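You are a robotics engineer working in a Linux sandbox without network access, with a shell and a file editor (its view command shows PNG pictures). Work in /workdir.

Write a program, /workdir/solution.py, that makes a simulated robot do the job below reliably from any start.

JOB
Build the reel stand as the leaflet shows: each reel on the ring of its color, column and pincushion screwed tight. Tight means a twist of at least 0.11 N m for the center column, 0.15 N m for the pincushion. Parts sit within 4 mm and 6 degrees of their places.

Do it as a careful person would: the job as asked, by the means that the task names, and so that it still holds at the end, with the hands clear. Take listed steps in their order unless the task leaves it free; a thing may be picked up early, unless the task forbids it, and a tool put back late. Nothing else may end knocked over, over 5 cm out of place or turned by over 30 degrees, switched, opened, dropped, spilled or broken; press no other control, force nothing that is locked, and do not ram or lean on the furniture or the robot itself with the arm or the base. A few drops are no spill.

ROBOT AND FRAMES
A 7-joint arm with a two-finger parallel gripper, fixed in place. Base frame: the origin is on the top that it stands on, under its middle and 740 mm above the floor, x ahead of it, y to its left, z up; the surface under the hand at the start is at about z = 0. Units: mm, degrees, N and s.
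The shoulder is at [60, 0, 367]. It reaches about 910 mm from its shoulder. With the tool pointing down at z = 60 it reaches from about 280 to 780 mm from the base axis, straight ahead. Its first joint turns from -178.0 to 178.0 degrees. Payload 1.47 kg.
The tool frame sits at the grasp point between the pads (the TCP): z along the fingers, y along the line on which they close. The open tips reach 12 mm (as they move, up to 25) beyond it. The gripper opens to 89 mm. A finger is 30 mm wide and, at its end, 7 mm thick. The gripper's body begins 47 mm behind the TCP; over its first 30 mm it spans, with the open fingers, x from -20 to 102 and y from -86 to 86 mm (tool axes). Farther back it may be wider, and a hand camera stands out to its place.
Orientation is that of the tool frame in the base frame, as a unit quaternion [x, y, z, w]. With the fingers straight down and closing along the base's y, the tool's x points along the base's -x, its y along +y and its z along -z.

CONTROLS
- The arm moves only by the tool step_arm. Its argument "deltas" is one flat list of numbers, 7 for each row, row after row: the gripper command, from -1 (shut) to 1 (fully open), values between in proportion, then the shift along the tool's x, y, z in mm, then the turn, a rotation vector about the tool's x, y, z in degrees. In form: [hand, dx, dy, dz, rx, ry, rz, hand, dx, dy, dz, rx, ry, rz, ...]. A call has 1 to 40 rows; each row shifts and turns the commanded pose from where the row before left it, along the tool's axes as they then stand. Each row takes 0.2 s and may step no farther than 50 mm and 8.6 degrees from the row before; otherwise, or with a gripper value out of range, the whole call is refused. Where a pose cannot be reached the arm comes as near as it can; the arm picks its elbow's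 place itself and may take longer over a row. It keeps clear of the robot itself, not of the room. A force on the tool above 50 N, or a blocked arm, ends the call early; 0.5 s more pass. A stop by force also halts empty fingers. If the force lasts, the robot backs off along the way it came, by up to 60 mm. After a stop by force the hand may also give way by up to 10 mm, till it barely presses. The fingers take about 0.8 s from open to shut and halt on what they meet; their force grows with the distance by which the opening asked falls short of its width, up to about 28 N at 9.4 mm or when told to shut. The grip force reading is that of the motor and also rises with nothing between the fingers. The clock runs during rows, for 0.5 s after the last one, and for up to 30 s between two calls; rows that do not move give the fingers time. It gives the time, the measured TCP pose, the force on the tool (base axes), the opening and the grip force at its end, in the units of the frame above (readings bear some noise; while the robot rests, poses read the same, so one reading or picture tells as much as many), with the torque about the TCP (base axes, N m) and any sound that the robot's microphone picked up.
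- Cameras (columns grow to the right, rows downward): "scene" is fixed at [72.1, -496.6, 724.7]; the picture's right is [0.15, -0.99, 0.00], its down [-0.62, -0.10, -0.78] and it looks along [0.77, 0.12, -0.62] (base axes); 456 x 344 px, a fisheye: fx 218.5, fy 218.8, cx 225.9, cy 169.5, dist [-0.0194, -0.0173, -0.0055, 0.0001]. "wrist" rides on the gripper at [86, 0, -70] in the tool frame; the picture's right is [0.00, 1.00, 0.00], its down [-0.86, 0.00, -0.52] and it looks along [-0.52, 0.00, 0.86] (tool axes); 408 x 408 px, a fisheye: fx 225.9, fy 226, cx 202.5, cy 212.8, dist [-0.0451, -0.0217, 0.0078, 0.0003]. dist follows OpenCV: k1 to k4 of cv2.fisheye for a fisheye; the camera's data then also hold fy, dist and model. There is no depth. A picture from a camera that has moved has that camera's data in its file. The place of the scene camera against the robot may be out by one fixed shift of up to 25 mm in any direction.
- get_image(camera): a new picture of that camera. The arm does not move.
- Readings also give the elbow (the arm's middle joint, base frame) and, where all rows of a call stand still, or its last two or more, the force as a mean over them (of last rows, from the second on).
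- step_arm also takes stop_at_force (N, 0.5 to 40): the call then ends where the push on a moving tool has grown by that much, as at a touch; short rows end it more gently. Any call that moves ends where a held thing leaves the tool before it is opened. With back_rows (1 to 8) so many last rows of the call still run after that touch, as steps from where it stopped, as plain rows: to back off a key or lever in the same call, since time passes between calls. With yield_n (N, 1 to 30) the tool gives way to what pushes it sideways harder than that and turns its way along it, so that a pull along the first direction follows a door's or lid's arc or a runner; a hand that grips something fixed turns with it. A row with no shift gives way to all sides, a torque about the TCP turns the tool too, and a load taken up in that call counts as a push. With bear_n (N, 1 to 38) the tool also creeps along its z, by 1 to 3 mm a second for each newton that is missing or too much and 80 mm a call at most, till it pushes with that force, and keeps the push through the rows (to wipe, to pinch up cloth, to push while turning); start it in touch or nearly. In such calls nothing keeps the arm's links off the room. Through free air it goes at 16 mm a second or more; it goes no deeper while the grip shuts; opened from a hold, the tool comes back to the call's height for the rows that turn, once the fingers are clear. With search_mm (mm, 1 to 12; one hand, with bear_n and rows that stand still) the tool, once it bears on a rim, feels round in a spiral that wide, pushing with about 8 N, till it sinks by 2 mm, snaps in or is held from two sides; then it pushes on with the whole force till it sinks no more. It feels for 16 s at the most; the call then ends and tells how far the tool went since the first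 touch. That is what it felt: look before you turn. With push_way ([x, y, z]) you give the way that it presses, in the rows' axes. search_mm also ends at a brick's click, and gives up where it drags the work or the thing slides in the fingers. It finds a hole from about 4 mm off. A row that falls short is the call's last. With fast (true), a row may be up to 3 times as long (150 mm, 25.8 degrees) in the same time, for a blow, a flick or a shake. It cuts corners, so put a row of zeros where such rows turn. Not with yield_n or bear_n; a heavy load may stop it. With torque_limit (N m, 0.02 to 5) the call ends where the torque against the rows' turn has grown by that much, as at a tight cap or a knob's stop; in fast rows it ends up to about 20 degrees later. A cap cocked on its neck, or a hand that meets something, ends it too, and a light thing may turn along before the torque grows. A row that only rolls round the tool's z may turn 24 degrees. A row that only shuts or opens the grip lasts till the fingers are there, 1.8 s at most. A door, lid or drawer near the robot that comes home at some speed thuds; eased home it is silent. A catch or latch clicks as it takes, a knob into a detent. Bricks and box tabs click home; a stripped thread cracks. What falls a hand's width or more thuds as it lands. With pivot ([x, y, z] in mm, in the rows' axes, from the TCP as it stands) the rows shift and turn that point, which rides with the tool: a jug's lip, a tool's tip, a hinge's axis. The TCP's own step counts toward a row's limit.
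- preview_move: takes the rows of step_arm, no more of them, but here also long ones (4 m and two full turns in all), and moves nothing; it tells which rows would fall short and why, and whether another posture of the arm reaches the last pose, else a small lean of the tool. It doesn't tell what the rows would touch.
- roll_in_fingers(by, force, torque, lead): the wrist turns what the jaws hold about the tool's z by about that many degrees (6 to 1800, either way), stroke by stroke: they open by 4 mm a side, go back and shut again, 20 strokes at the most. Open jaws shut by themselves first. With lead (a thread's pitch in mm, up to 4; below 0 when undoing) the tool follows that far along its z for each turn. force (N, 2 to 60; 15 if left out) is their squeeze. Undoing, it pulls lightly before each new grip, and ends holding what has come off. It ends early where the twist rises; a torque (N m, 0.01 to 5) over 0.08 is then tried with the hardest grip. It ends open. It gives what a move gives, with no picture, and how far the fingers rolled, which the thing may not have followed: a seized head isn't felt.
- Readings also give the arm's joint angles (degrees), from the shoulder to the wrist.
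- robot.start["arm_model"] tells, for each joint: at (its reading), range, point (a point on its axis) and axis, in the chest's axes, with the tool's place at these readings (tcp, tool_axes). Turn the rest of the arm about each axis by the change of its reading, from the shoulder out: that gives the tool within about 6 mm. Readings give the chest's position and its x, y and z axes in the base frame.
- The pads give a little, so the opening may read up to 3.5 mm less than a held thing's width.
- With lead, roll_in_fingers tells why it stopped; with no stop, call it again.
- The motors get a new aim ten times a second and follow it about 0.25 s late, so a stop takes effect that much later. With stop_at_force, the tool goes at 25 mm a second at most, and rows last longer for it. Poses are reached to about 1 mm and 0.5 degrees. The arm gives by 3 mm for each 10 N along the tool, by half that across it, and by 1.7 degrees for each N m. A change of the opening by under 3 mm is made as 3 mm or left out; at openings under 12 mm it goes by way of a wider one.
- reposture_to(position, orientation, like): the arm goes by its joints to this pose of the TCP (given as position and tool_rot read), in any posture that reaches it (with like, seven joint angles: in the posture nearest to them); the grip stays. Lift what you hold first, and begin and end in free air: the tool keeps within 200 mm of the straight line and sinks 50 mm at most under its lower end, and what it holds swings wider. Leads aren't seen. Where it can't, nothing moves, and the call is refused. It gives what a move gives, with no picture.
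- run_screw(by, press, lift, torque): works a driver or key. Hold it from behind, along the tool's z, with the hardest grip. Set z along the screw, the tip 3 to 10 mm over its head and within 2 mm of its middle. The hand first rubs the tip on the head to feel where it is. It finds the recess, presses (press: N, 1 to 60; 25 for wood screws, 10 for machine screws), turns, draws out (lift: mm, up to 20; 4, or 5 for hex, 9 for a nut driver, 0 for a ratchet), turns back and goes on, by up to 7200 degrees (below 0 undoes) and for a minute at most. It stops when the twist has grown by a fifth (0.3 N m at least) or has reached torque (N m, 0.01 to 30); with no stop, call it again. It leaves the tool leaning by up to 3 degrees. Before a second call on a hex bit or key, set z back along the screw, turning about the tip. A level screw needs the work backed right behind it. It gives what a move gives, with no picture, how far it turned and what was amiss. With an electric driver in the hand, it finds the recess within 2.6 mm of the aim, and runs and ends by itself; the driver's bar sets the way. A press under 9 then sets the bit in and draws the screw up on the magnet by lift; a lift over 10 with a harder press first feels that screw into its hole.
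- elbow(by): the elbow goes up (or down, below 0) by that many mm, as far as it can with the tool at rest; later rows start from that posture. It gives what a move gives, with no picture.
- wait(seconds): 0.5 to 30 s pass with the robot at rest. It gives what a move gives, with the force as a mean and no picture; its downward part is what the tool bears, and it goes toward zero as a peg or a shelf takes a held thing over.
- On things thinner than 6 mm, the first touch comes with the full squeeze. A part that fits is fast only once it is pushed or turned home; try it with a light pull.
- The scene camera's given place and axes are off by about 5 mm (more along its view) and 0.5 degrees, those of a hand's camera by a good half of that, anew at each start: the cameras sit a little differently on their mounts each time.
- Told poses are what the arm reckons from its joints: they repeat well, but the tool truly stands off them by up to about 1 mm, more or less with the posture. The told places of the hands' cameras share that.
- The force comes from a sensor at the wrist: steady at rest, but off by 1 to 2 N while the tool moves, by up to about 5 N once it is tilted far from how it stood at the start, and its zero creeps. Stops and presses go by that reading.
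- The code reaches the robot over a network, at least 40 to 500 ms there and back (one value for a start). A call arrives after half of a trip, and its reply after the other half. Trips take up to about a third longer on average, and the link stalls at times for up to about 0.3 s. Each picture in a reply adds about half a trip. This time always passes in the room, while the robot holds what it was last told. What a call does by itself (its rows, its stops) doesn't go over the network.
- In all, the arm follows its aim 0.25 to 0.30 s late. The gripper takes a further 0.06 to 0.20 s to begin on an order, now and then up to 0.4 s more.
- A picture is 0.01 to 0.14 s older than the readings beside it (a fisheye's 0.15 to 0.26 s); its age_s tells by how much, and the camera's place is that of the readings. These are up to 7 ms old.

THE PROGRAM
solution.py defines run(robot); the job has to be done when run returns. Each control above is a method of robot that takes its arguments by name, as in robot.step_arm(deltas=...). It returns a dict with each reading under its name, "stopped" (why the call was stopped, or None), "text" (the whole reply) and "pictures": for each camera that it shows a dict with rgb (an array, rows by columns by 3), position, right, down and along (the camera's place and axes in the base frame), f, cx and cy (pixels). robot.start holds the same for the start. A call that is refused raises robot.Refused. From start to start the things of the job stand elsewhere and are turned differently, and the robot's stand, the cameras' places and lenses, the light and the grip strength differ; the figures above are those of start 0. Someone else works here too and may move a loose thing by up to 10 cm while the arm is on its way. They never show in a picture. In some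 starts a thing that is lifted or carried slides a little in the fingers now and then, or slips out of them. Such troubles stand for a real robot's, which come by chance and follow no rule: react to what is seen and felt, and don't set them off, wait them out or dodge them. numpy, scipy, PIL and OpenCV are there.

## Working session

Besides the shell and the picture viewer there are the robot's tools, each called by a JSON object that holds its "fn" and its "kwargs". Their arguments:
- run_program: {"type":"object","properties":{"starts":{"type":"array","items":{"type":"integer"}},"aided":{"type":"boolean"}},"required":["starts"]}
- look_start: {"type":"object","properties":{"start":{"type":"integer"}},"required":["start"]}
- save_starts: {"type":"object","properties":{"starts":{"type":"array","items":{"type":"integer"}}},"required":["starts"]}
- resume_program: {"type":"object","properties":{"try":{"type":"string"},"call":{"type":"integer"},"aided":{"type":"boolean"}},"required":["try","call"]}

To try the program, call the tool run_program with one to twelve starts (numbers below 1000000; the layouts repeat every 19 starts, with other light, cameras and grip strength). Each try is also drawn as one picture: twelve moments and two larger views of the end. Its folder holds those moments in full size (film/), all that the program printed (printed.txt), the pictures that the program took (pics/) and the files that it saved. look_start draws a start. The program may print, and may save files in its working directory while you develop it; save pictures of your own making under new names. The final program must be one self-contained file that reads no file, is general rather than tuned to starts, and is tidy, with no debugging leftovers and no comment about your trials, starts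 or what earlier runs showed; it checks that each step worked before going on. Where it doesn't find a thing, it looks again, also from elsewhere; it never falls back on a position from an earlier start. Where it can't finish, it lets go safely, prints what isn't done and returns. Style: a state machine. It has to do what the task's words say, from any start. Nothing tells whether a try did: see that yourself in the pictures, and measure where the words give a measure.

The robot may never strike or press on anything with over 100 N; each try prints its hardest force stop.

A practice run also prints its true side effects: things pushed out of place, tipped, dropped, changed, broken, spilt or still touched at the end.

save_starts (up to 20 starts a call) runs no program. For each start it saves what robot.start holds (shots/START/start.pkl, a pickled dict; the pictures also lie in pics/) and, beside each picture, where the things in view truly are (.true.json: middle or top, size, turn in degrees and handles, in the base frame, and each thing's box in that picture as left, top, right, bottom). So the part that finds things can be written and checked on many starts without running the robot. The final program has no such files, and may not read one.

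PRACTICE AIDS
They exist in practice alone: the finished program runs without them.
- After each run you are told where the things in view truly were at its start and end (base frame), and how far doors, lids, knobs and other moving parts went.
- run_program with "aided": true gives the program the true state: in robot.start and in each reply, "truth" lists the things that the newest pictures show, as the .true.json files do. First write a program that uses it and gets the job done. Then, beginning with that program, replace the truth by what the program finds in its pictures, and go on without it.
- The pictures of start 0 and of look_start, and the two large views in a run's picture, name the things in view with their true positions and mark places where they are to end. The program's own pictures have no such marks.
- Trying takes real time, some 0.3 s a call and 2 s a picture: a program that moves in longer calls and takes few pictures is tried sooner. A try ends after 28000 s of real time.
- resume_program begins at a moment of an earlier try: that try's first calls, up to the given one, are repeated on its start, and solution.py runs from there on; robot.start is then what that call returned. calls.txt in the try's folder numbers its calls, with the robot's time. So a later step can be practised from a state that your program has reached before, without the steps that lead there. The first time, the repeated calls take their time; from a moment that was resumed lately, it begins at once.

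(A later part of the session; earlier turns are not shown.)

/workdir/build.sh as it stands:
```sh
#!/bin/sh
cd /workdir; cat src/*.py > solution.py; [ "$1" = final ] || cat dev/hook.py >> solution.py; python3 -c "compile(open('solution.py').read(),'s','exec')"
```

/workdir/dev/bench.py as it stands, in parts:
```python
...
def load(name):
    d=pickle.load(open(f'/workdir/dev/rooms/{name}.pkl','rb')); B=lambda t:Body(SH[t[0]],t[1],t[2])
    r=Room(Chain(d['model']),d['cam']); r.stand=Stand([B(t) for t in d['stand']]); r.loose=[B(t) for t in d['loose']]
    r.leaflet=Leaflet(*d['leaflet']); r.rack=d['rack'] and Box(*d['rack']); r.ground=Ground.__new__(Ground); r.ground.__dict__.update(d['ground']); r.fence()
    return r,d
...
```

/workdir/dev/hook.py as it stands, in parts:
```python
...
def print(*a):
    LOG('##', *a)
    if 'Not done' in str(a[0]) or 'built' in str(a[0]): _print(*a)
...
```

```bash
cd /workdir; sed -n 283,338p src/h_job.py; cat src/b_arm.py
```

```text
            views = self.inspect(centre, 3, 260)
        except Trouble:
            return self.seek
        for score, body in self.spot(shape, views, centre, 300, 2):
            fresh = all(length(body.middle - blank) > 20 for blank in self.blanks)
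            if fresh and score > shape.sure * (0.65 - 0.03 * self.step.failures):
                room.loose.append(body)
                break
        return self.locate

    def pick(self):
        """Takes the part, after a last look that it is still there."""
        arm, room, step = self.arm, self.room, self.step
        plan = room.plan(self.part, step, self.views, arm.joints) if self.misses < 2 else None
        step.pickups += 1
        if step.pickups > PATIENCE:
            raise Trouble("it does not come to lie well")
        if not plan:
            return self.drag
        grasp, self.purpose, way_out = plan
        arm.grip(grasp.opening)
        ahead = grasp.frame[:, 2]
        self.go(grasp.place - 45 * ahead, grasp.frame, grasp.joints)
        view, others = self.snap(), room.bodies(self.part)
        seen = fit(self.part, [view], [0.5, 0.5, 0.01, 0.003, 0.003, 0.3], others)
        place = grasp.place + seen.middle - self.part.middle
        enough = step.seen / (1.5 + step.failures)
        if match(seen, [view], others)[0] < enough or length(place - grasp.place) > 3.5:
            raise Trouble("it has moved")
        room.failed.append((grasp.place, grasp.frame))
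        self.misses += 1
        low = step.shape is ROD and self.part.tilt > 60     # so low that the tips have to go right down beside it
        if arm.feel(place - 2 * low * UP, 4, 4, grasp.frame):
            if length(arm.place - place) > 12:
                raise Trouble("the fingers met something above it")
            if not low:
                arm.move(arm.place - (1.5 + tip_reach(step.width) - tip_reach(grasp.opening)) * ahead)
        arm.grip(0)
        if abs(arm.width - step.width) > 3:
            arm.grip(grasp.opening)
            raise Trouble("the fingers missed it")
        self.held = between_pads(grasp.held.carried(place, grasp.frame).within(arm.place, arm.frame))
        self.sag, self.misses = -UP @ arm.frame, 0
        room.loose = [body for body in room.loose if body.shape is not step.shape or
                      step.shape is ROD and body is not self.part]
        room.failed.pop()
        if way_out.any():
            arm.move(arm.place + way_out, step=6)
        arm.rise(arm.place[2] + 35, 10)
        return self.insert if self.purpose == FIT else self.set_down

    def drag(self):
        """Draws a part that the fingers cannot get round toward the open, with their shut tips on its top."""
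        arm, self.misses = self.arm, 0
        if self.part.shape is ROD and self.part.tilt < 10:
            raise Trouble("the hand cannot get at it")
# ---------------------------------------------------------------- the arm

class Chain:
    """Kinematics of the arm, for many poses at once."""

    def __init__(self, model):
        points = np.array([*model["point"], model["tcp"]], float)
        axes, tool = unit(model["axis"]), np.array(model["tool_axes"], float).T
        for j, reading in enumerate(model["at"]):
            back = turn(-reading * axes[j])
            points[j + 1:] = (points[j + 1:] - points[j]) @ back.T + points[j]
            axes[j + 1:], tool = axes[j + 1:] @ back.T, back @ tool
        self.points, self.axes = points + SHOULDER * UP, axes
        self.tool = Rotation.from_matrix(tool).as_matrix()
        self.low, self.high = np.array(model["range"], float).T + np.outer([1, -1], [8, 8, 8, 0, 8, 8, 8])

    def forward(self, joints):
        """Joint points (the TCP last), joint axes and tool frame."""
        frame, points, axes = np.eye(3)[None], [np.tile(self.points[0], (len(joints), 1))], []
        for j, axis in enumerate(self.axes):
            frame = frame @ turn(joints[:, j, None] * axis)
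            axes.append(frame @ axis)
            points.append(points[-1] + frame @ (self.points[j + 1] - self.points[j]))
        return np.stack(points, 1), np.stack(axes, 1), frame @ self.tool

    def step_toward(self, joints, places, frames, weights, free, drift=0.0):
        """One step of the free joints toward the poses. Weights tell how much a miss counts: along x, y and z,
        about them, and in the fold of the elbow. Returns the new joint angles and the misses."""
        points, axes, reached = self.forward(joints)
        fold = np.minimum(FOLDED - joints[:, 3:4], 0)
        spin = turn_between(np.eye(3), frames @ reached.swapaxes(1, 2))
        miss = np.hstack([places - points[:, 7], spin, fold]) * weights
        slope = np.concatenate([np.radians(np.cross(axes, points[:, 7:] - points[:, :7])), axes,
                                (fold[..., None] < 0) * np.eye(7)[:, 3:4]], 2) * np.outer(free, weights)
        drift = (2 - joints) * drift
        rest = miss - (drift[:, None] @ slope)[:, 0]
        damped = slope.swapaxes(1, 2) @ slope + 1e-3 * np.eye(7)
        step = drift + (slope @ np.linalg.solve(damped, rest[..., None]))[..., 0]
        return np.clip(joints + step / np.maximum(1, abs(step).max(1, keepdims=True) / 20), self.low, self.high), miss

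    def inverse(self, places, frames, joints=None):
        """Joint angles near the given ones, or else with the elbow up, and whether they reach the poses.
        Where the elbow would fold too far, it swings out to the side."""
        fresh = joints is None
        if fresh:
            joints = np.tile([0.0, 15, 0, 125, 0, 40, 0], (len(places), 1))
            joints[:, 0] = bearing(places - 250 * frames[:, :, 2] - SHOULDER)
            joints[:, 6] = (joints[:, 0] - bearing(frames[:, :, 1]) + 90) % 360 - 180
        for remaining in range(28 if fresh else 14, 0, -1):
            drift = np.array([0, 0, 0.3, 0, 0.1, 0, 0]) * (fresh and remaining > 6)
            joints, miss = self.step_toward(joints, places, frames, [0.2, 0.2, 0.2, 1, 1, 1, 0.5], np.ones(7), drift)
        return joints, (length(miss[:, :6]) < 0.3) & (joints[:, 3] < FOLDED + 3.5)

    def raised(self, joints, height):
        """These postures with the tool lifted to a height. It may tilt for that, but the wrist never flips over."""
        points, _, frames = self.forward(joints)
        places = np.maximum(points[:, 7], [-np.inf, -np.inf, height])
        for _ in range(8):
            joints = self.step_toward(joints, places, frames, [0.6, 0.6, 2, 1, 1, 1, 6], [1, 1, 0, 1, 0, 1, 0])[0]
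        return joints


class Arm:
    """Moves the tool, and keeps track of the commanded pose that the rows build on."""

    def __init__(self, robot):
        self.robot, self.chain, self.hand = robot, Chain(robot.start["arm_model"]), 1.0
        self.read(robot.start)

    def read(self, reply, aim=None):
        """Takes over the readings of a reply. The aim is kept if the tool has come close to it."""
        self.place, self.frame = np.array(reply["position"], float), Rotation.from_quat(reply["tool_rot"]).as_matrix()
        self.joints, self.width = np.array(reply["joint angles"], float), reply["width"]
        self.force, self.twist = np.array(reply["contact_force"], float), self.frame[:, 2] @ reply["wrist_torque"]
        self.stopped, self.aim = reply["stopped"], (self.place, self.frame)
        if aim is not None and not self.stopped and self.near(*aim):
            self.aim = (aim[0] + 0.3 * (self.place - aim[0]), aim[1] @ turn(0.3 * turn_between(aim[1], self.frame)))

    def near(self, place, frame):
        return length(place - self.place) < 2.5 and length(turn_between(frame, self.frame)) < 1.5

    def follow(self, poses, step=35.0, swing=8.0, **options):
        """Runs straight from pose to pose; true if nothing stopped the tool."""
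        rows, (place, frame) = [], self.aim
        for goal, goal_frame in poses:
            spin = turn_between(frame, goal_frame)
            count = int(max(length(goal - place) / step, length(spin) / swing)) + 1
            shift = (goal - place) / count
            for _ in range(count):
                row = [self.hand, *(shift @ frame), *(spin / count)]
                place, frame = place + shift, frame @ turn(spin / count)
                rows.append((row, (place, frame)))
        for first in range(0, len(rows), 40):
            batch = rows[first:first + 40]
            self.read(self.robot.step_arm(deltas=[float(x) for row, _ in batch for x in row], **options), batch[-1][1])
            if self.stopped or length(self.place - batch[-1][1][0]) > 25:
                return False
        return True

    def move(self, place, frame=None, step=35.0):
        """A straight move through free air."""
        frame = self.aim[1] if frame is None else frame
        for _ in range(3):
            self.follow([(place, frame)], step)
            if self.stopped:
                raise Trouble(f"the arm was stopped ({self.stopped})")
            if self.near(place, frame):
                return
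        raise Trouble("the arm does not reach its goal")

    def rise(self, height, step=35.0):
        """Goes straight up to a height, or as near to it as the joints allow."""
        if height > self.place[2] + 2:
            self.follow([(self.aim[0] + (height - self.place[2]) * UP, self.aim[1])], step)
            if self.stopped:
                raise Trouble(f"the arm was stopped ({self.stopped})")

    def feel(self, place, force=3.0, step=2.0, frame=None):
        """A slow straight move that ends at a touch; true if it touched."""
        return not self.follow([(place, self.aim[1] if frame is None else frame)], step, stop_at_force=force)

    def swing(self, postures):
        """Goes from posture to posture with all joints turning evenly. After a stop it goes back one leg."""
        for posture in postures:
            before = self.joints
            self.take(posture)
            if reason := self.stopped:
                self.take(before)
                raise Trouble(f"the arm was stopped ({reason})")

    def take(self, posture):
        """Goes to a posture by the joints or, where the robot's own body forbids that, along a straight line."""
        points, _, frames = self.chain.forward(posture[None])
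        place, frame = points[0, 7], frames[0]
        orientation = Rotation.from_matrix(frame).as_quat().tolist()
        with suppress(self.robot.Refused):
            reply = self.robot.reposture_to(position=place.tolist(), orientation=orientation, like=posture.tolist())
            self.read(reply, (place, frame))
            if "robot's body" not in (self.stopped or ""):
                return
        start = self.aim
        self.follow([(place, frame)])
        if self.stopped or abs(self.joints - posture)[:4].max() > 20:
            self.follow([start])
            raise Trouble("the arm finds no way there")

    def rest(self, rows=1):
        """Stands still for some rows."""
        self.read(self.robot.step_arm(deltas=[self.hand, 0, 0, 0, 0, 0, 0] * rows), self.aim)

    def grip(self, opening):
        self.hand = float(np.clip(2 * opening / OPEN - 1, -1, 1))
        self.rest(1)
        self.rest(2)
```

View /workdir/runs/054_start1002/film.png

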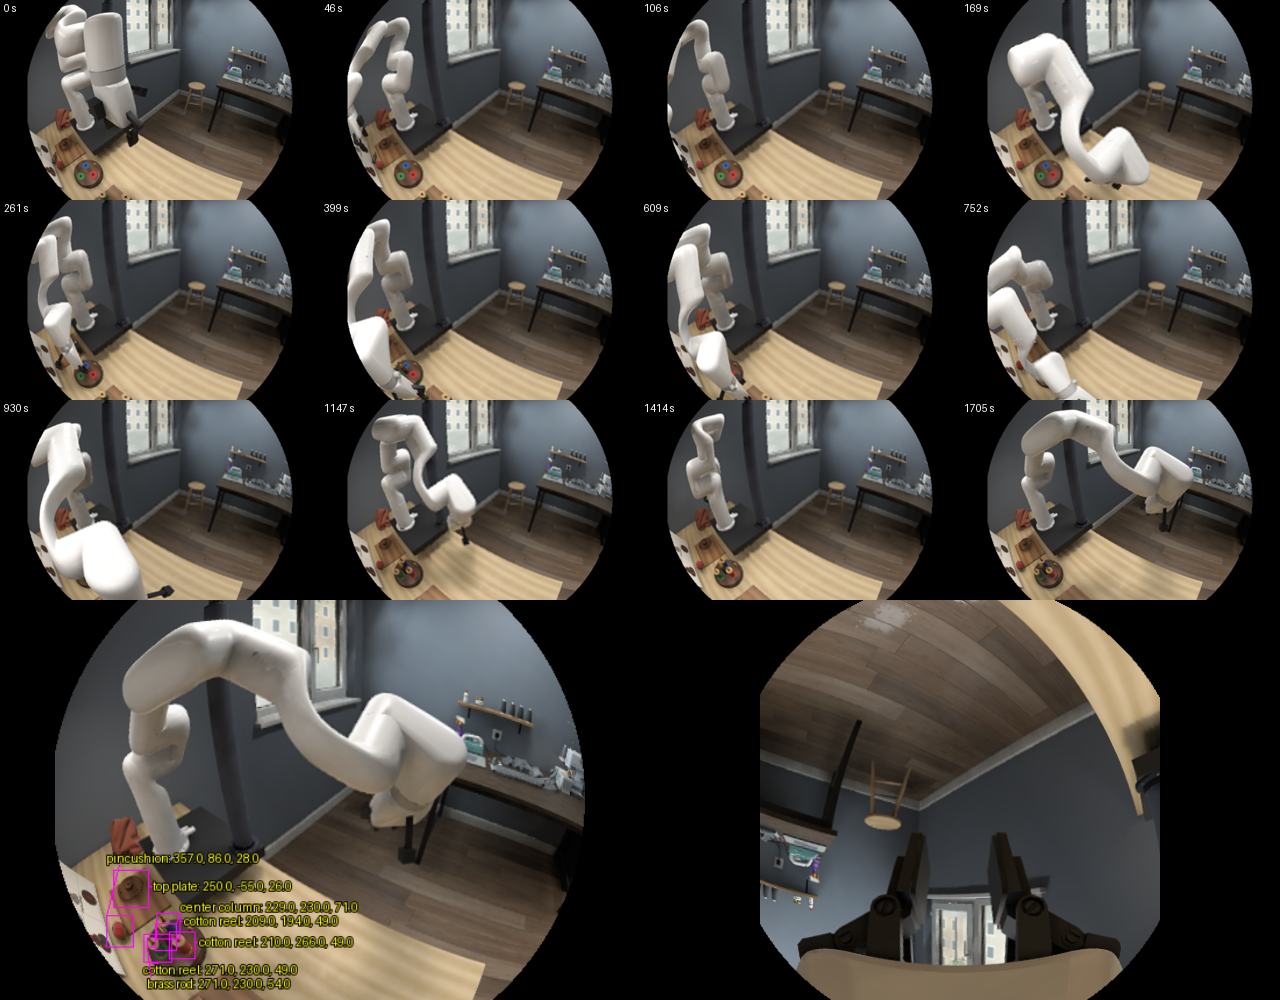

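```bash
cd /workdir; ls runs/054_start1002; wc -l runs/054_start1002/calls.txt; tail -5 runs/054_start1002/calls.txt | cut -c1-300; cat dev/calls.py; cat dev/hook.py; cat dev/replay.py; cat dev/roomdump.py; cat dev/resume.py
```

```text
calls.txt
film
film.png
pics
printed.txt
solution.py
1251 runs/054_start1002/calls.txt
1247 1696.4 s step_arm
1248 1696.5 s get_image
1249 1701.1 s step_arm
1250 1702.1 s step_arm
1251 1704.5 s step_arm
import sys,pickle,glob,numpy as np
run,a,b=sys.argv[1],int(sys.argv[2]),int(sys.argv[3]); every=int(sys.argv[4]) if len(sys.argv)>4 else 1
start,rec=pickle.load(open(glob.glob(f'/workdir/runs/{run}*/rec.pkl')[0],'rb')); n=0
for name,r in rec:
    if isinstance(r,str):
        if a<=n<=b: print('refused',name)
        continue
    n+=1
    if a<=n<=b and 'position' in r and (n%every==0 or name!='step_arm' or r['stopped']): print(n,name[:4],*np.round(r['position'],1),'|',*np.round(r['joint angles']).astype(int),'|',r['width'],*np.round(r['contact_force']).astype(int),(r['stopped'] or '')[8:50])


# ================= dev hook =================
HELD = []; RESUME = None
import copy, pickle, time, traceback, sys, os
np.set_printoptions(precision=1, suppress=True, linewidth=200)
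class Spy:
    def __init__(s, robot):
        s.r, s.start, s.Refused, s.rec, s.truth, s.t, s.n = robot, robot.start, robot.Refused, [], robot.start.get('truth'), 0, 0
    def __getattr__(s, name):
        f = getattr(s.r, name)
        def call(**k):
            try: o = f(**k)
            except s.Refused as e:
                s.rec.append((name, str(e))); LOG('   REFUSED', name, str(e)[:80]); raise
            s.n += 1; s.t = o.get('t', s.t); r = dict(o)
            if o.get('pictures'):
                s.truth = o.get('truth'); r['pictures'] = {c: dict(p, rgb=cv2.imencode('.png', p['rgb'])[1]) for c, p in o['pictures'].items()}
            if o.get('stopped'): LOG('   stop', name, o['stopped'][:70], np.array(o['position']), np.array(o['contact_force']), np.round(o['wrist_torque'], 2).tolist(), o['width'])
            for l in o.get('text', '').split('\n'):
                if 'sound' in l or 'heard' in l or 'rolled' in l: LOG('   ', l[:160])
            s.rec.append((name, r)); return o
        return call
LINES = []
def LOG(*a):
    LINES.append(' '.join(f'{x:.2f}' if isinstance(x, float) else str(x) for x in a))
    if os.environ.get('ECHO'): sys.__stdout__.write(LINES[-1] + '\n')
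TN = {'foot': 'stand foot', 'centre column': 'center column', 'rod': 'brass rod', 'thimble': 'thimble', 'top plate': 'top plate', 'pincushion': 'pincushion'}
def vs_truth(spy, b):
    L = [t for t in spy.truth or [] if t['name'] == TN.get(b.shape.name, 'cotton reel')]
    if not L: return ''
    c = b.middle + 7.5 * UP * (b.shape is FOOT); t = min(L, key=lambda t: length(c - t['centre']))
    return f"T{c - t['centre']} tilt {b.tilt:.0f}/{t['tilt']}"
def in_tool(spy, arm, b):
    L = [t for t in spy.truth or [] if t['name'] == TN.get(b.shape.name, 'cotton reel')]
    if not L: return ''
    t = min(L, key=lambda t: length(b.middle - t['centre'])); return (t['centre'] - arm.place) @ arm.frame
_print = print
def print(*a):
    LOG('##', *a)
    if 'Not done' in str(a[0]) or 'built' in str(a[0]): _print(*a)
class Dev(Job):
    def run(self):
        state = self.resumed() if RESUME else self.find_foot
        while state:
            LOG(f'[{self.robot.n} {self.robot.t:.0f}s]', state.__name__, self.steps[0].name if self.steps else '')
            try: state = state()
            except Exception as trouble:
                if not isinstance(trouble, (Trouble, self.robot.Refused)): LOG(traceback.format_exc()); _print(traceback.format_exc()[-500:])
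                state = None if state == self.park else self.note(trouble)
        print(f"Not done: {', '.join(step.name for step in self.steps)}." if self.steps else "The reel stand is built.")
    def resumed(self):
        d, r = RESUME, self.room; SH = {s.name: s for s in [FOOT, COLUMN, ROD, THIMBLE, PLATE, CUSHION, *REELS.values()]}; B = lambda t: Body(SH[t[0]], t[1], t[2])
        r.stand = Stand([B(t) for t in d['stand']]); r.loose = [B(t) for t in d['loose']] + [B(t) for t in d.get('extra', [])]
        r.leaflet = Leaflet(*d['leaflet']); r.rack = d['rack'] and Box(*d['rack']); r.ground = Ground.__new__(Ground); r.ground.__dict__.update(d['ground']); r.fence()
        self.hue = d.get('hue', np.array([.135, -.24])); self.mount, self.floor, self.steps = d['mount'], CRUISE, self.steps[-d['left']:]; LOG('  mount', np.round(self.mount, 2).tolist())
        self.arm.hand = float(np.clip(2 * self.arm.width / OPEN - 1, -1, 1))
        if 'prepare' in d: exec(d['prepare'], globals(), dict(self=self))
        if d.get('held'): self.held, self.arm.hand = Body(self.step.shape, *d['held']), -1.0
        if d.get('only'): self.steps = self.steps[:d['only']]
        return getattr(self, d.get('state', 'begin_step'))
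    def measure_foot(self):
        r = Job.measure_foot(self); LOG('  hue', self.hue.round(2).tolist()); LOG('  mount', np.round(self.mount, 2).tolist(), len(self.views), vs_truth(self.robot, self.room.stand.foot), [(l.front, round(l.yaw)) for l in self.room.screens[1:]]); return r
    def survey(self):
        r = Job.survey(self); LOG('  loose', [(b.shape.name[:4], b.middle.round().astype(int).tolist(), round(b.tilt)) for b in self.room.loose]); return r
    def pick(self):
        LOG('  part', self.part.middle, vs_truth(self.robot, self.part))
        r = Job.pick(self)
        if self.held: LOG('  held', self.held.middle, round(angle(self.held.axis, -UP), 1), 'w', self.arm.width, 'purpose', self.purpose, self.arm.joints.round())
        else: LOG('## DRAG')
        return r
    def refit_held(self, view):
        h = self.held; p = Job.refit_held(self, view); tt = in_tool(self.robot, self.arm, p)
        HELD.append((self.robot.n, self.step.name, h.place, h.frame, self.mount, 1))
        if len(tt) and length(tt - h.middle) > 2.3: LOG('## SLID', (tt - h.middle).round().astype(int), 'left %.0f' % length(tt - self.held.middle))
        elif len(tt) and length(tt - self.held.middle) > 2.3: LOG('## BADFIT', (tt - self.held.middle).round().astype(int))
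        LOG('  inhand', self.held.middle - h.middle, turn_between(np.eye(3), self.held.frame @ h.frame.T), 'm', float(match(p, [view])[0]), vs_truth(self.robot, p)); return p
    def refit_stand(self, views, others=()):
        s = self.room.stand; ok = Job.refit_stand(self, views, others); n = self.room.stand
        LOG('  stand', (n.middle - s.middle)[:2], round(turn_between(s.foot.frame, n.foot.frame)[2], 1), 'm', float(match(n, views, [*others, *self.room.loose])[0]), ok, vs_truth(self.robot, n.foot)); return ok
    def refit_rods(self, views):
        Job.refit_rods(self, views); R = [r for r in self.room.stand.parts if r.shape is ROD]
        if R: LOG('  rods', *[f'{(r.top - r.place)[:2]} {vs_truth(self.robot, r)}' for r in R])
    def gauge(self, goal):
        h = self.held; Job.gauge(self, goal); LOG('## GAUGE', (self.held.place - h.place).round(1))
    def lower(self, goal, mouth):
        Job.lower(self, goal, mouth); LOG('  lower: mouth', mouth[:2], 'above', float(self.held.carried(self.arm.place, self.arm.frame).place[2] - self.step.rest))
    def let_go(self):
        LOG('  letgo', self.held.carried(self.arm.place, self.arm.frame).place if self.held else '', self.arm.joints.round()); Job.let_go(self)
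_find = find
def find(shape, *a, **k):
    r = _find(shape, *a, **k); LOG('   find', shape.name, [(round(float(s), 2), b.middle.round().astype(int).tolist(), round(b.tilt)) for s, b in r[:3]]); return r
_match = match
def match(body, views, *a, **k):
    r = _match(body, views, *a, **k); f = sys._getframe(1).f_code.co_name
    if f in ('pick', 'check', 'review', 'refit_loose') and len(r) == 1: LOG('   match', f, body.shape.name, float(r[0]))
    return r
def run(robot):
    if RESUME: robot.start.update(arm_model=RESUME['model'], pictures={'scene': {'position': RESUME['cam']}})
    spy = Spy(robot); t0 = time.process_time()
    try: Dev(spy).run()
    except Exception:
        LOG(traceback.format_exc()); _print(traceback.format_exc()[-700:])
    LOG('cpu', round(time.process_time() - t0))
    if not os.environ.get('REPLAY'):
        open('log.txt', 'w').write('\n'.join(LINES) + '\n'); pickle.dump((robot.start, spy.rec), open('rec.pkl', 'wb')); pickle.dump(HELD, open('held.pkl', 'wb'))
"""replay(run) runs the current source on the recorded replies; stop=call number raises Stop and returns the job."""
import sys,os,glob,pickle; os.environ['REPLAY']='1'
sys.path.insert(0,'/workdir/dev'); from mont import mont
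exec(''.join(open(f).read() for f in sorted(glob.glob('/workdir/src/*.py'))+['/workdir/dev/hook.py']))
exec(open('/workdir/dev/data.py').read().split("def draw")[1].split("NAMES")[0].join(["def draw",""]))
View.__init__.__defaults__=(np.array([.135,-.24]),)
class Stop(BaseException): pass
class Fake:
    class Refused(Exception): pass
    def __init__(s,run,stop=10**9):
        s.start,s.rec=pickle.load(open(glob.glob(f'/workdir/runs/{run}*/rec.pkl')[0],'rb')); s.k=0; s.n=0; s.stop=stop
    def __getattr__(s,name):
        def call(**k):
            if s.n>=s.stop or s.k>=len(s.rec) or s.rec[s.k][0]!=name: raise Stop(f'{s.n} {name}')
            r=s.rec[s.k][1]; s.k+=1
            if isinstance(r,str): raise s.Refused(r)
            s.n+=1
            if r.get('pictures'): r=dict(r,pictures={c:dict(p,rgb=cv2.imdecode(p['rgb'],1)) for c,p in r['pictures'].items()})
            return r
        return call
def replay(run,stop=10**9):
    job=Dev(Spy(Fake(run,stop)))
    try: job.run()
    except Stop as e: _print('stopped at',e)
    return job
def pictures(run):
    """call number -> (picture, width, place, frame, truth)"""
    f=Fake(run); out={}; n=0; last=f.start
    for name,r in f.rec:
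        if isinstance(r,str): continue
        n+=1
        if 'width' in r: last=r
        if r.get('pictures'):
            p=r['pictures']['wrist']; out[n]=(dict(p,rgb=cv2.imdecode(p['rgb'],1)),last['width'],np.array(last['position']),Rotation.from_quat(last['tool_rot']).as_matrix(),r.get('truth'))
    return out
def mount_of(run):
    return np.array(eval([l for l in open(glob.glob(f'/workdir/runs/{run}*/log.txt')[0]) if l.startswith('  mount')][-1].split('mount')[1].split(']')[0]+']'))
"""roomdump.py RUN [call]: replays a run with its own source and dumps the room as plain data."""
import sys,os,glob,pickle; os.environ['REPLAY']='1'
RUN=sys.argv[1]; STOP=int(sys.argv[2]) if len(sys.argv)>2 else None
exec(open(f'/workdir/runs/{RUN}/solution.py').read())
exec('class Stop'+open('/workdir/dev/replay.py').read().split('class Stop')[1])
if STOP is None: STOP=int([l for l in open(f'/workdir/runs/{RUN}/log.txt') if 'begin_step' in l][0][1:].split()[0])
job=replay(RUN+'/../'+RUN,STOP); r=job.room; B=lambda b:(b.shape.name,b.place,b.frame)
d=dict(leaflet=(r.leaflet.front,r.leaflet.yaw),stand=[B(b) for b in r.stand.parts],loose=[B(b) for b in r.loose],rack=r.rack and (r.rack.middle,r.rack.half,r.rack.frame),
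  ground=dict(r.ground.__dict__),model=job.robot.start['arm_model'],cam=job.robot.start['pictures']['scene']['position'],joints=job.arm.joints,mount=job.mount,hue=getattr(job,'hue',np.array([.135,-.24])),left=len(job.steps))
os.makedirs('/workdir/dev/rooms',exist_ok=True); pickle.dump(d,open(f'/workdir/dev/rooms/{RUN}'+(f'_{sys.argv[2]}' if len(sys.argv)>2 else '')+'.pkl','wb')); _print(RUN,len(r.loose))
"""resume.py ROOM [python that edits d]: dev build that starts from a dumped room."""
import sys,os,pickle,base64,zlib,numpy as np
d=pickle.load(open(f'/workdir/dev/rooms/{sys.argv[1]}.pkl','rb'))
if len(sys.argv)>2: exec(sys.argv[2])
os.system('/workdir/build.sh')
open('/workdir/solution.py','a').write('\nimport base64,zlib\nRESUME = pickle.loads(zlib.decompress(base64.b64decode(%r)))\n'%base64.b64encode(zlib.compress(pickle.dumps(d))))
```

```bash
cd /workdir; cat src/a_head.py; cat src/e_parts.py; cat runs/054_start1001/printed.txt | cut -c1-200
```

```text
"""Builds the reel stand with a 7-joint arm and its wrist camera.

The program is a state machine (class Job). Each round it looks at the stand, takes the first
step of the leaflet that is not done, finds and fetches that part, fits it, and checks the result.
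Parts are found by fitting their outlines to pictures from several sides.
Units are mm, degrees, N and N m; the table top is z = 0.
"""
from contextlib import suppress
from functools import partial

import cv2
import numpy as np
from scipy.optimize import least_squares
from scipy.spatial.transform import Rotation

UP = np.array([0.0, 0.0, 1.0])
CAMERA = np.array([86.0, 0.0, -70.0])       # wrist camera in the tool frame
CAMERA_FRAME = np.array([[0, 1, 0], [-0.857, 0, -0.515], [-0.515, 0, 0.857]]).T
SIGHT = np.array([-0.47, 0.0, 0.883])       # its clearest line of sight, tool frame
SHOULDER = np.array([60.0, 0.0, 367.0])
FOLDED = 176.0                              # the elbow is not bent further than this
OPEN = 88.8                                 # widest opening of the fingers
CRUISE = 105.0                              # hand and load travel above this height
HIGH = 285.0                                # above all that stands on the table


class Trouble(Exception):
    """A step did not work out and may be tried again."""


# ---------------------------------------------------------------- geometry

def length(v):
    return np.linalg.norm(v, axis=-1)


def unit(v):
    v = np.asarray(v, float)
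    return v / (length(v)[..., None] + 1e-12)


def heading(degrees):
    a = np.radians(degrees)
    return np.stack([np.cos(a), np.sin(a), 0 * a], -1)


def bearing(v):
    return np.degrees(np.arctan2(v[..., 1], v[..., 0]))


def angle(a, b):
    return np.degrees(np.arccos(np.clip((unit(a) * unit(b)).sum(-1), -1, 1)))


def turn(vector):
    """Rotation matrix of a rotation vector in degrees."""
    return Rotation.from_rotvec(vector, degrees=True).as_matrix()


def turn_between(a, b):
    """Rotation vector, in the axes of a, that takes frame a to frame b."""
    return Rotation.from_matrix(np.swapaxes(a, -1, -2) @ b).as_rotvec(degrees=True)


def tipped(axis):
    """The least rotation that takes the vertical to this axis."""
    return turn(unit(np.cross(UP, axis) + [1e-9, 0, 0]) * angle(UP, axis)[..., None])


def tool_frame(yaw, lean):
    """Fingers down with the camera toward yaw, then leaned so that the camera rises."""
    return turn(np.multiply.outer(yaw, UP)) @ np.diag([1.0, -1, -1]) @ turn(np.multiply.outer(lean, [0, 1.0, 0]))


def combos(*axes):
    """All combinations of the given values, one per row."""
    return np.stack(np.meshgrid(*axes, indexing="ij"), -1).reshape(-1, len(axes)).astype(float)


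def tip_reach(opening):
    """How far the finger tips reach beyond the TCP."""
    return np.sqrt(55.0 ** 2 - (35.5 - (OPEN - opening) / 2) ** 2) - 30.0


def hand_blocks(opening):
    """The hand as boxes in the tool frame: low and high corner of each, the fingers first."""
    half, tip = opening / 2, tip_reach(opening)
    blocks = []
    for side in (-1, 1):
        for x, inner, outer, back, front in ((15, half, half + 7, tip - 14, tip),
                                             (15, half, half + 12, tip - 39, tip - 14),
                                             (14, half + 1, half + 27, tip - 60, tip - 39),
                                             (19, 20, max(half + 42, 62), -90, tip - 60)):
            blocks.append(((-x, min(side * inner, side * outer), back), (x, max(side * inner, side * outer), front)))
    return np.array(blocks + [((-20, -50, -77), (20, 50, -47)), ((-38, -54, -190), (38, 54, -72)),
                              ((66, -20, -100), (104, 20, -58)), ((38, -9, -180), (96, 9, -100)),
                              ((-76, -24, -140), (-38, 24, -85))], float)


def block_points(block, spacing):
    """Points on the faces of a box."""
    points = combos(*(np.linspace(a, b, int((b - a) / spacing) + 2) for a, b in block.T))
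    return points[((points == block[0]) | (points == block[1])).any(1)]


# ---------------------------------------------------------------- the parts

RINGS = {GREEN: 41 * heading(0), RED: 41 * heading(120), BLUE: 41 * heading(240)}       # in the foot's frame
PEG = 65 * heading(180)
DECK = 26.2                                 # height of the foot's top
LEVELS = (0, 8, DECK)                       # table, board, foot

FOOT = Shape("foot", [(0, 0, 0), (83, 0, 0), (86, 4, 0), (84, 13, 0), (78.5, DECK, 0), (0, DECK, 0)],
             cue=(GREEN, RINGS[GREEN] + DECK * UP, 12), rests=[(0, 48, [0])], sure=0.8,
             discs=[(*at[:2], DECK, 22.4, tone) for tone, at in RINGS.items()], fold=1)
COLUMN = Shape("centre column",
               [(0, 0, BROWN), (12.9, 0, BROWN), (12.9, 13, BROWN), (11.6, 16, BROWN), (12.4, 22, BROWN),
                (12, 47, BROWN), (11, 54, BROWN), (12.9, 57.5, BROWN), (12.9, 61.5, BROWN),
                (3.3, 61.5, BRASS), (3.3, 90, BRASS), (0, 90, 0)],
               cue=(BRASS, 76 * UP, 4), sure=0.7,
               rests=[(90, 40, LEVELS), (0, 1, LEVELS), (78, 30, [0]), (101, 30, [0])])
ROD = Shape("rod", [(0, 0, BRASS), (2, 0, BRASS), (3, 2, BRASS), (3, 85, BRASS), (2, 87, BRASS), (0, 87, 0)],
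            cue=(BRASS, 44 * UP, 3), sure=0.42,
            rests=[(0, 1, [9]), (90, 60, LEVELS), (83, 60, [0]), (70, 60, [0])])
REELS = {tone: Shape(f"{name} reel",
                     [(0, 0, DARK), (5.1, 0, PALE), (17.2, 0, 0), (17.2, 3.5, 0), (16.4, 3.5, tone),
                      (16.4, 42.5, 0), (17.2, 42.5, 0), (17.2, 46, PALE), (5.1, 46, DARK), (0, 46, 0)],
                     cue=(tone, 23 * UP, 9), sure=0.75,
                     rests=[(0, 1, LEVELS), (90, 24, LEVELS),
                            (15, 8, [0]), (35, 12, [0]), (55, 16, [0]), (76, 20, [0])])
         for tone, name in ((GREEN, "green"), (RED, "red"), (BLUE, "blue"))}
THIMBLE = Shape("thimble", [(0, 0, 0), (9.8, 0, 0), (9, 3, 0), (7.7, 18, WHITE), (5.5, 21, WHITE), (0, 22, 0)],
                cue=(WHITE, 20 * UP, 4), sure=0.63,
                rests=[(0, 1, LEVELS), (96, 16, LEVELS), (22, 8, [0]), (180, 1, LEVELS)])
PLATE = Shape("top plate",
              [(0, 0, BROWN), (52.3, 0, BROWN), (52.3, 6, BROWN), (16.7, 6, BROWN), (16.7, 18, BROWN),
               (4.4, 18, DARK), (0, 18, 0)],
              cue=(DARK, 6 * UP, 3), sure=0.75,
              rests=[(0, 8, (17, 8, 0)), (12, 12, (0, 8)), (25, 16, (0, 8))],
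              discs=[(*at[:2], 6, 4.4, 0) for at in RINGS.values()], fold=3)
CUSHION = Shape("pincushion",
                [(0, 0, DARK), (3.8, 0, BROWN), (15, 0, BROWN), (26.3, 7.6, BROWN), (25.8, 17.5, RED),
                 (27.5, 22.5, RED), (27.5, 29.5, RED), (22.3, 38.3, RED), (5.8, 44.4, GREEN), (0, 45, 0)],
                cue=(RED, 28 * UP, 14), sure=0.8,
                rests=[(0, 1, LEVELS), *((tilt, 18, (0, 8)) for tilt in (15, 34, 60, 85, 120, 160)), (180, 1, LEVELS)])


class Step:
    """One part of the leaflet and how it is put on.

    Its bottom meets the stand at the height entry and ends at the height home, over spot. It is gripped at one
    of the heights grips, where it is width wide, with the hand leaning against its axis by lean at most. Its
    hole is felt for in steps of play. A match above seen tells that it is there. A screwed part rests on its
    thread at the height rest. It needs the twist tight, and is twisted up to firm, to the end of its thread."""

    def __init__(self, name, shape, spot, entry, home, grips, width, lean, play, seen,
                 rest=None, lead=0.0, tight=0.0, firm=0.0):
        self.name, self.shape, self.spot, self.entry, self.home = name, shape, spot, entry, home
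        self.grips, self.width, self.lean, self.play, self.seen = grips, width, lean, play, seen
        self.rest, self.lead, self.tight, self.firm = rest or home, lead, tight, firm
        self.failures, self.pickups, self.twist = 0, 0, 0.0


def leaflet_steps():
    """The steps in the order of the leaflet."""
    middle = np.zeros(3)
    return [Step("centre column", COLUMN, middle, entry=41, home=DECK, grips=(52, 42, 32), width=25.5, lean=0,
                 play=1.4, seen=0.5, rest=30, lead=1.5, tight=0.11, firm=0.36),
            *(Step(f"rod for the {REELS[tone].name}", ROD, at, entry=DECK, home=10, grips=(72, 80, 58, 44), width=6.1,
                   lean=90, play=1.5, seen=0.33) for tone, at in RINGS.items()),
            *(Step(REELS[tone].name, REELS[tone], at, entry=97, home=DECK, grips=(40, 30, 48), width=33.4,
                   lean=30, play=2.2, seen=0.6) for tone, at in RINGS.items()),
            Step("thimble", THIMBLE, PEG, entry=41, home=DECK, grips=(30, 22), width=17.9, lean=45,
                 play=3.0, seen=0.31),
            Step("top plate", PLATE, middle, entry=116, home=86, grips=(32.5,), width=33.8, lean=0,
                 play=1.4, seen=0.48),
            Step("pincushion", CUSHION, middle, entry=116, home=104, grips=(28, 20), width=55.1, lean=0,
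                 play=1.4, seen=0.55, rest=111.5, lead=1.25, tight=0.15, firm=0.28)]


centre column: in place, 1.3 mm and 0.1 degrees off, tightened with 0.28 N m
rod for the green reel: in place, 0.1 mm and 0.1 degrees off
rod for the red reel: in place, 0.3 mm and 0.2 degrees off
rod for the blue reel: it touched too early
rod for the blue reel: it does not go on
rod for the blue reel: it sits askew in the fingers
rod for the blue reel: it does not go on
rod for the blue reel: it does not go on
rod for the blue reel: it does not go on
rod for the blue reel: not at its place
rod for the blue reel: no clear way for the arm
rod for the blue reel: in place, 0.1 mm and 0.3 degrees off
green reel: the arm was stopped (stopped in row 4: the held thing left the tool; the commanded pose is now the measured one)
green reel: in place, 1.8 mm and 1.4 degrees off
red reel: in place, 2.1 mm and 0.3 degrees off
blue reel: in place, 1.3 mm and 0.4 degrees off
thimble: in place, 1.1 mm and 0.2 degrees off
top plate: in place, 0.9 mm and 0.6 degrees off
pincushion: in place, 0.8 mm and 0.2 degrees off, tightened with 0.39 N m
The reel stand is built.
```

```bash
cd /workdir; ls runs/054_start1002/pics | wc -l; ls runs/054_start1002/pics | tail -4; python3 - <<'E'
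import json,glob,numpy as np
fs=sorted(glob.glob('/workdir/runs/054_start1002/pics/*wrist.json'))
calls=[l.split() for l in open('/workdir/runs/054_start1002/calls.txt')]
gi=[c for c in calls if c[-1]=='get_image']
print(len(fs),len(gi))
for f,c in list(zip(fs[::-1],gi[::-1]))[:62][::-1]:
    d=json.load(open(f)); p=np.array(d['position']); a=np.array(d['along']); t=p-a*p[2]/a[2] if a[2]<0 else p*0
    print(f.split('/')[-1][:3],c[0],c[1],p.round().astype(int),t.round().astype(int)[:2])
E
```

```text
480
993_wrist.json
993_wrist.png
996_wrist.json
996_wrist.png
239 238
738 998 1346.4 [186 242 221] [233 -28]
742 1001 1351.0 [381   0 210] [209   0]
746 1004 1353.5 [327 494 239] [216 455]
749 1008 1359.6 [155 592 210] [240 444]
752 1011 1366.3 [ 87 408 210] [248 466]
757 1014 1368.5 [148 734 204] [197 648]
760 1021 1376.9 [283 636 184] [143 688]
764 1024 1379.1 [101 604 185] [217 701]
767 1027 1381.5 [ 81 673 239] [199 673]
771 1030 1385.5 [279 708 239] [169 667]
774 1033 1388.0 [280 505 174] [173 692]
778 1039 1395.8 [404 629 139] [351 936]
784 1042 1398.4 [269 653 140] [427 926]
791 1046 1402.2 [405 630 140] [351 939]
796 1051 1410.9 [347 131 210] [217 242]
799 1055 1418.3 [347 329 211] [216 219]
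802 1060 1425.0 [ 48 296 174] [250 222]
805 1067 1437.2 [365 519 204] [315 432]
808 1070 1440.5 [226 494 185] [367 443]
812 1073 1443.5 [413 387 184] [297 483]
815 1076 1448.1 [109 596 239] [ 20 521]
818 1079 1451.6 [-86 630 210] [ 46 518]
821 1083 1457.7 [-86 433 211] [ 46 542]
824 1089 1467.9 [265 628 204] [343 564]
828 1096 1479.4 [405 651 185] [290 556]
831 1099 1483.1 [405 511 185] [290 607]
834 1102 1486.3 [350 612 210] [219 721]
838 1105 1490.6 [ 88 658 210] [249 716]
841 1108 1494.5 [239 746 257] [231 696]
844 1111 1497.8 [371 580 204] [321 494]
847 1114 1502.3 [232 555 184] [374 504]
851 1118 1509.3 [419 447 184] [305 543]
858 1121 1513.3 [ 305 -315  240] [ 215 -240]
861 1124 1517.3 [ 302 -117  210] [ 217 -265]
866 1127 1520.9 [  74 -250  210] [ 245 -250]
873 1131 1527.1 [553 429 240] [436 429]
876 1134 1531.8 [424 579 211] [454 410]
879 1138 1537.5 [297 429 210] [469 428]
883 1144 1546.2 [585 680 238] [597 690]
888 1151 1558.8 [414 627 140] [710 735]
891 1154 1562.1 [448 567 139] [691 768]
895 1158 1568.5 [  6 382 211] [-24 214]
898 1164 1580.9 [162 298 173] [-41 224]
901 1167 1583.4 [-118  400  267] [ -8 211]
906 1170 1586.5 [-58 381 144] [-221   99]
913 1176 1600.2 [-58 381 144] [-221   99]
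920 1179 1603.9 [-58 381 143] [-220   99]
927 1182 1607.4 [-58 381 144] [-222   98]
930 1185 1612.6 [-58 381 144] [-222   98]
937 1189 1616.2 [-58 381 144] [-221   98]
940 1194 1624.2 [-58 381 144] [-221   98]
943 1198 1630.7 [-129  398  139] [-185   86]
946 1201 1633.6 [ 15 348 194] [-212  267]
949 1204 1636.3 [-50 468 139] [-207  196]
956 1207 1641.0 [-174  270  225] [-140  298]
963 1213 1648.9 [-34 474 168] [-193  340]
966 1221 1660.6 [  5 359 166] [-199  359]
972 1227 1668.5 [-199  348  225] [-158  363]
983 1233 1676.2 [-95 532 140] [-253  258]
987 1236 1680.9 [ 12 348 139] [-301  348]
993 1242 1688.7 [-182  363  238] [-194  353]
996 1248 1696.5 [-200  427  225] [-159  441]
```

```bash
cd /workdir; ./build.sh; python3 - <<'E'
import json,glob,numpy as np
fs=sorted(glob.glob('/workdir/runs/054_start1002/pics/*wrist.json'),key=lambda f:int(f.split('/')[-1].split('_')[0]))
calls=[l.split() for l in open('/workdir/runs/054_start1002/calls.txt')]
gi=[c for c in calls if c[-1]=='get_image']
print(len(fs),len(gi))
for f,c in list(zip(fs[::-1],gi[::-1]))[:135][::-1]:
    d=json.load(open(f)); p=np.array(d['position']); a=np.array(d['along']); t=p-a*p[2]/a[2] if a[2]<0 else p*0
    print(f.split('/')[-1].split('_')[0],c[0],*p.round().astype(int),'>',*t.round().astype(int)[:2],end=' | ')
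E
```

```text
239 238
735 680 376 124 174 > 211 -14 | 738 683 186 242 221 > 233 -28 | 742 687 381 0 210 > 209 0 | 746 691 327 494 239 > 216 455 | 749 694 155 592 210 > 240 444 | 752 697 87 408 210 > 248 466 | 757 701 148 734 204 > 197 648 | 760 704 283 636 184 > 143 688 | 764 708 101 604 185 > 217 701 | 767 711 81 673 239 > 199 673 | 771 715 279 708 239 > 169 667 | 774 718 280 505 174 > 173 692 | 778 722 404 629 139 > 351 936 | 784 728 269 653 140 > 427 926 | 791 734 405 630 140 > 351 939 | 796 739 347 131 210 > 217 242 | 799 742 347 329 211 > 216 219 | 802 745 48 296 174 > 250 222 | 805 748 365 519 204 > 315 432 | 808 751 226 494 185 > 367 443 | 812 755 413 387 184 > 297 483 | 815 758 109 596 239 > 20 521 | 818 761 -86 630 210 > 46 518 | 821 764 -86 433 211 > 46 542 | 824 767 265 628 204 > 343 564 | 828 770 405 651 185 > 290 556 | 831 773 405 511 185 > 290 607 | 834 776 350 612 210 > 219 721 | 838 780 88 658 210 > 249 716 | 841 783 239 746 257 > 231 696 | 844 786 371 580 204 > 321 494 | 847 789 232 555 184 > 374 504 | 851 793 419 447 184 > 305 543 | 858 800 305 -315 240 > 215 -240 | 861 803 302 -117 210 > 217 -265 | 866 807 74 -250 210 > 245 -250 | 873 814 553 429 240 > 436 429 | 876 817 424 579 211 > 454 410 | 879 820 297 429 210 > 469 428 | 883 824 585 680 238 > 597 690 | 888 829 414 627 140 > 710 735 | 891 832 448 567 139 > 691 768 | 895 836 6 382 211 > -24 214 | 898 839 162 298 173 > -41 224 | 901 842 -118 400 267 > -8 211 | 906 846 -58 381 144 > -221 99 | 913 853 -58 381 144 > -221 99 | 920 860 -58 381 143 > -220 99 | 927 867 -58 381 144 > -222 98 | 930 870 -58 381 144 > -222 98 | 937 877 -58 381 144 > -221 98 | 940 880 -58 381 144 > -221 98 | 943 883 -129 398 139 > -185 86 | 946 886 15 348 194 > -212 267 | 949 889 -50 468 139 > -207 196 | 956 895 -174 270 225 > -140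 298 | 963 901 -34 474 168 > -193 340 | 966 904 5 359 166 > -199 359 | 972 910 -199 348 225 > -158 363 | 983 921 -95 532 140 > -253 258 | 987 925 12 348 139 > -301 348 | 993 931 -182 363 238 > -194 353 | 996 934 -200 427 225 > -159 441 | 1002 940 -37 486 166 > -230 416 | 1006 944 -71 616 139 > -230 343 | 1009 947 -60 618 166 > -217 487 | 1013 950 -31 445 166 > -222 515 | 1019 956 -227 505 225 > -182 505 | 1033 970 -64 553 174 > -267 480 | 1039 976 -211 509 239 > -224 499 | 1047 982 -203 658 166 > -239 455 | 1051 986 -24 444 166 > -218 374 | 1057 992 -186 384 225 > -144 400 | 1064 998 -124 596 139 > -180 287 | 1067 1001 -12 519 173 > -176 380 | 1070 1004 22 328 174 > -180 402 | 1074 1008 -206 395 327 > -141 394 | 1077 1011 -33 406 139 > -190 134 | 1080 1014 33 352 140 > -208 150 | 1087 1021 -32 406 139 > -191 133 | 1090 1024 33 352 139 > -208 150 | 1093 1027 -112 436 139 > -167 125 | 1096 1030 33 352 221 > -177 176 | 1099 1033 -18 432 139 > -176 161 | 1105 1039 376 125 174 > 212 -14 | 1108 1042 186 242 220 > 232 -28 | 1112 1046 381 0 210 > 211 0 | 1117 1051 -38 -186 184 > 37 -317 | 1122 1055 99 -210 184 > -16 -306 | 1127 1060 -173 -210 139 > 123 -318 | 1134 1067 347 131 210 > 217 242 | 1137 1070 347 328 210 > 216 219 | 1140 1073 48 296 174 > 252 222 | 1143 1076 365 519 203 > 316 432 | 1146 1079 226 494 184 > 367 443 | 1150 1083 413 387 184 > 299 483 | 1156 1089 285 -162 139 > -9 -55 | 1163 1096 110 597 240 > 19 522 | 1166 1099 -86 630 211 > 46 519 | 1169 1102 -86 433 210 > 46 542 | 1173 1105 264 627 204 > 341 563 | 1176 1108 404 652 184 > 289 555 | 1179 1111 404 510 185 > 289 607 | 1182 1114 350 612 210 > 219 722 | 1186 1118 88 657 210 > 249 716 | 1189 1121 239 745 257 > 231 697 | 1192 1124 375 580 203 > 326 494 | 1195 1127 236 555 184 > 376 503 | 1199 1131 422 447 184 >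 308 543 | 1202 1134 346 683 204 > 253 648 | 1206 1138 173 658 184 > 324 659 | 1212 1144 351 536 165 > 248 715 | 1219 1151 304 -316 239 > 214 -241 | 1222 1154 303 -118 210 > 217 -266 | 1227 1158 73 -250 211 > 245 -250 | 1233 1164 422 -216 196 > 380 -454 | 1236 1167 360 -216 196 > 403 -456 | 1239 1170 356 -192 139 > 410 -501 | 1245 1176 553 429 240 > 436 429 | 1248 1179 424 579 210 > 454 411 | 1251 1182 298 428 210 > 468 428 | 1254 1185 473 362 166 > 577 184 | 1258 1189 379 296 193 > 606 212 | 1263 1194 535 256 238 > 544 243 | 1267 1198 97 330 210 > -33 221 | 1270 1201 -117 400 267 > -8 211 | 1273 1204 27 502 139 > -27 189 | 1276 1207 -97 466 147 > -404 353 | 1282 1213 -275 400 239 > -289 395 | 1291 1221 -96 465 146 > -407 354 | 1297 1227 -275 400 238 > -290 395 | 1303 1233 -190 577 146 > -356 290 | 1306 1236 -120 512 139 > -416 404 | 1312 1242 -294 449 238 > -309 444 | 1318 1248 -153 578 141 > -400 372 | 
```

{"fn": "run_program", "kwargs": {"starts": [1001,1002], "aided": true}}

```text
start 1001: the program ran to its end; ended at 1382 s after 746 calls; force stops 0; side effects: none; picture: runs/055_start1001/film.png
truly, at the start (base frame, mm): brass rod middle [660.0, -330.0, 52.0], turned 0.0 degrees; cotton reel middle [651.0, -189.0, 23.0], turned 113.0 degrees; brass rod middle [610.0, -330.0, 52.0], turned 0.0 degrees; cotton reel middle [486.0, -224.0, 17.0], turned 90.0 degrees; brass rod middle [560.0, -330.0, 52.0], turned 0.0 degrees; cotton reel middle [725.0, -255.0, 23.0], turned 148.0 degrees; top plate middle [101.0, -282.0, 26.0], turned -172.0 degrees; thimble middle [140.0, -203.0, 19.0], turned 8.0 degrees; center column middle [209.0, -357.0, 21.0], turned 176.0 degrees; pincushion middle [208.0, -221.0, 31.0], turned 8.0 degrees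; stand leaflet middle [122.0, -523.0, 133.0], turned -177.0 degrees; top parts board middle [145.0, -275.0, 9.0], turned -172.0 degrees; stand foot middle [380.0, -280.0, 21.0], turned -180.0 degrees
truly, at the end (base frame, mm): cotton reel middle [381.0, -321.0, 49.0], turned -109.0 degrees; cotton reel middle [345.0, -260.0, 49.0], turned 55.0 degrees; top plate middle [380.0, -279.0, 95.0], turned 180.0 degrees; thimble middle [381.0, -215.0, 37.0], turned 108.0 degrees; pincushion middle [380.0, -280.0, 127.0], turned 0.0 degrees; stand foot middle [380.0, -280.0, 21.0], turned 180.0 degrees; top parts board middle [145.0, -276.0, 9.0], turned -172.0 degrees; reel board middle [610.0, -290.0, 16.0], turned 180.0 degrees; stand leaflet middle [122.0, -523.0, 133.0], turned -177.0 degrees
The reel stand is built.

start 1002: the program ran to its end; ended at 1451 s after 975 calls; force stops 0; side effects: none; picture: runs/055_start1002/film.png
truly, at the start (base frame, mm): brass rod middle [280.0, 510.0, 52.0], turned 90.0 degrees; cotton reel middle [174.0, 466.0, 31.0], turned -152.0 degrees; brass rod middle [280.0, 460.0, 52.0], turned 90.0 degrees; cotton reel middle [241.0, 390.0, 31.0], turned -136.0 degrees; brass rod middle [280.0, 410.0, 52.0], turned 90.0 degrees; cotton reel middle [215.0, 584.0, 17.0], turned -173.0 degrees; top plate middle [250.0, -55.0, 26.0], turned -90.0 degrees; thimble middle [178.0, -5.0, 19.0], turned 90.0 degrees; center column middle [373.0, -11.0, 13.0], turned 144.0 degrees; pincushion middle [357.0, 86.0, 28.0], turned 11.0 degrees; reel board middle [240.0, 460.0, 16.0], turned -90.0 degrees; stand foot middle [230.0, 230.0, 21.0], turned -90.0 degrees
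truly, at the end (base frame, mm): brass rod middle [209.0, 195.0, 54.0], turned 30.0 degrees; cotton reel middle [210.0, 265.0, 49.0], turned -25.0 degrees; cotton reel middle [271.0, 229.0, 49.0], turned -157.0 degrees; brass rod middle [271.0, 230.0, 54.0], turned 134.0 degrees; cotton reel middle [209.0, 195.0, 49.0], turned -126.0 degrees; top plate middle [230.0, 230.0, 95.0], turned 150.0 degrees; thimble middle [165.0, 230.0, 37.0], turned 4.0 degrees; center column middle [230.0, 230.0, 71.0], turned 118.0 degrees; pincushion middle [230.0, 230.0, 127.0], turned -165.0 degrees; stand foot middle [230.0, 230.0, 21.0], turned -90.0 degrees; top parts board middle [250.0, -10.0, 9.0], turned -90.0 degrees; stand leaflet middle [505.0, -8.0, 133.0], turned -94.0 degrees; reel board middle [240.0, 460.0, 16.0], turned -90.0 degrees
The reel stand is built.
```

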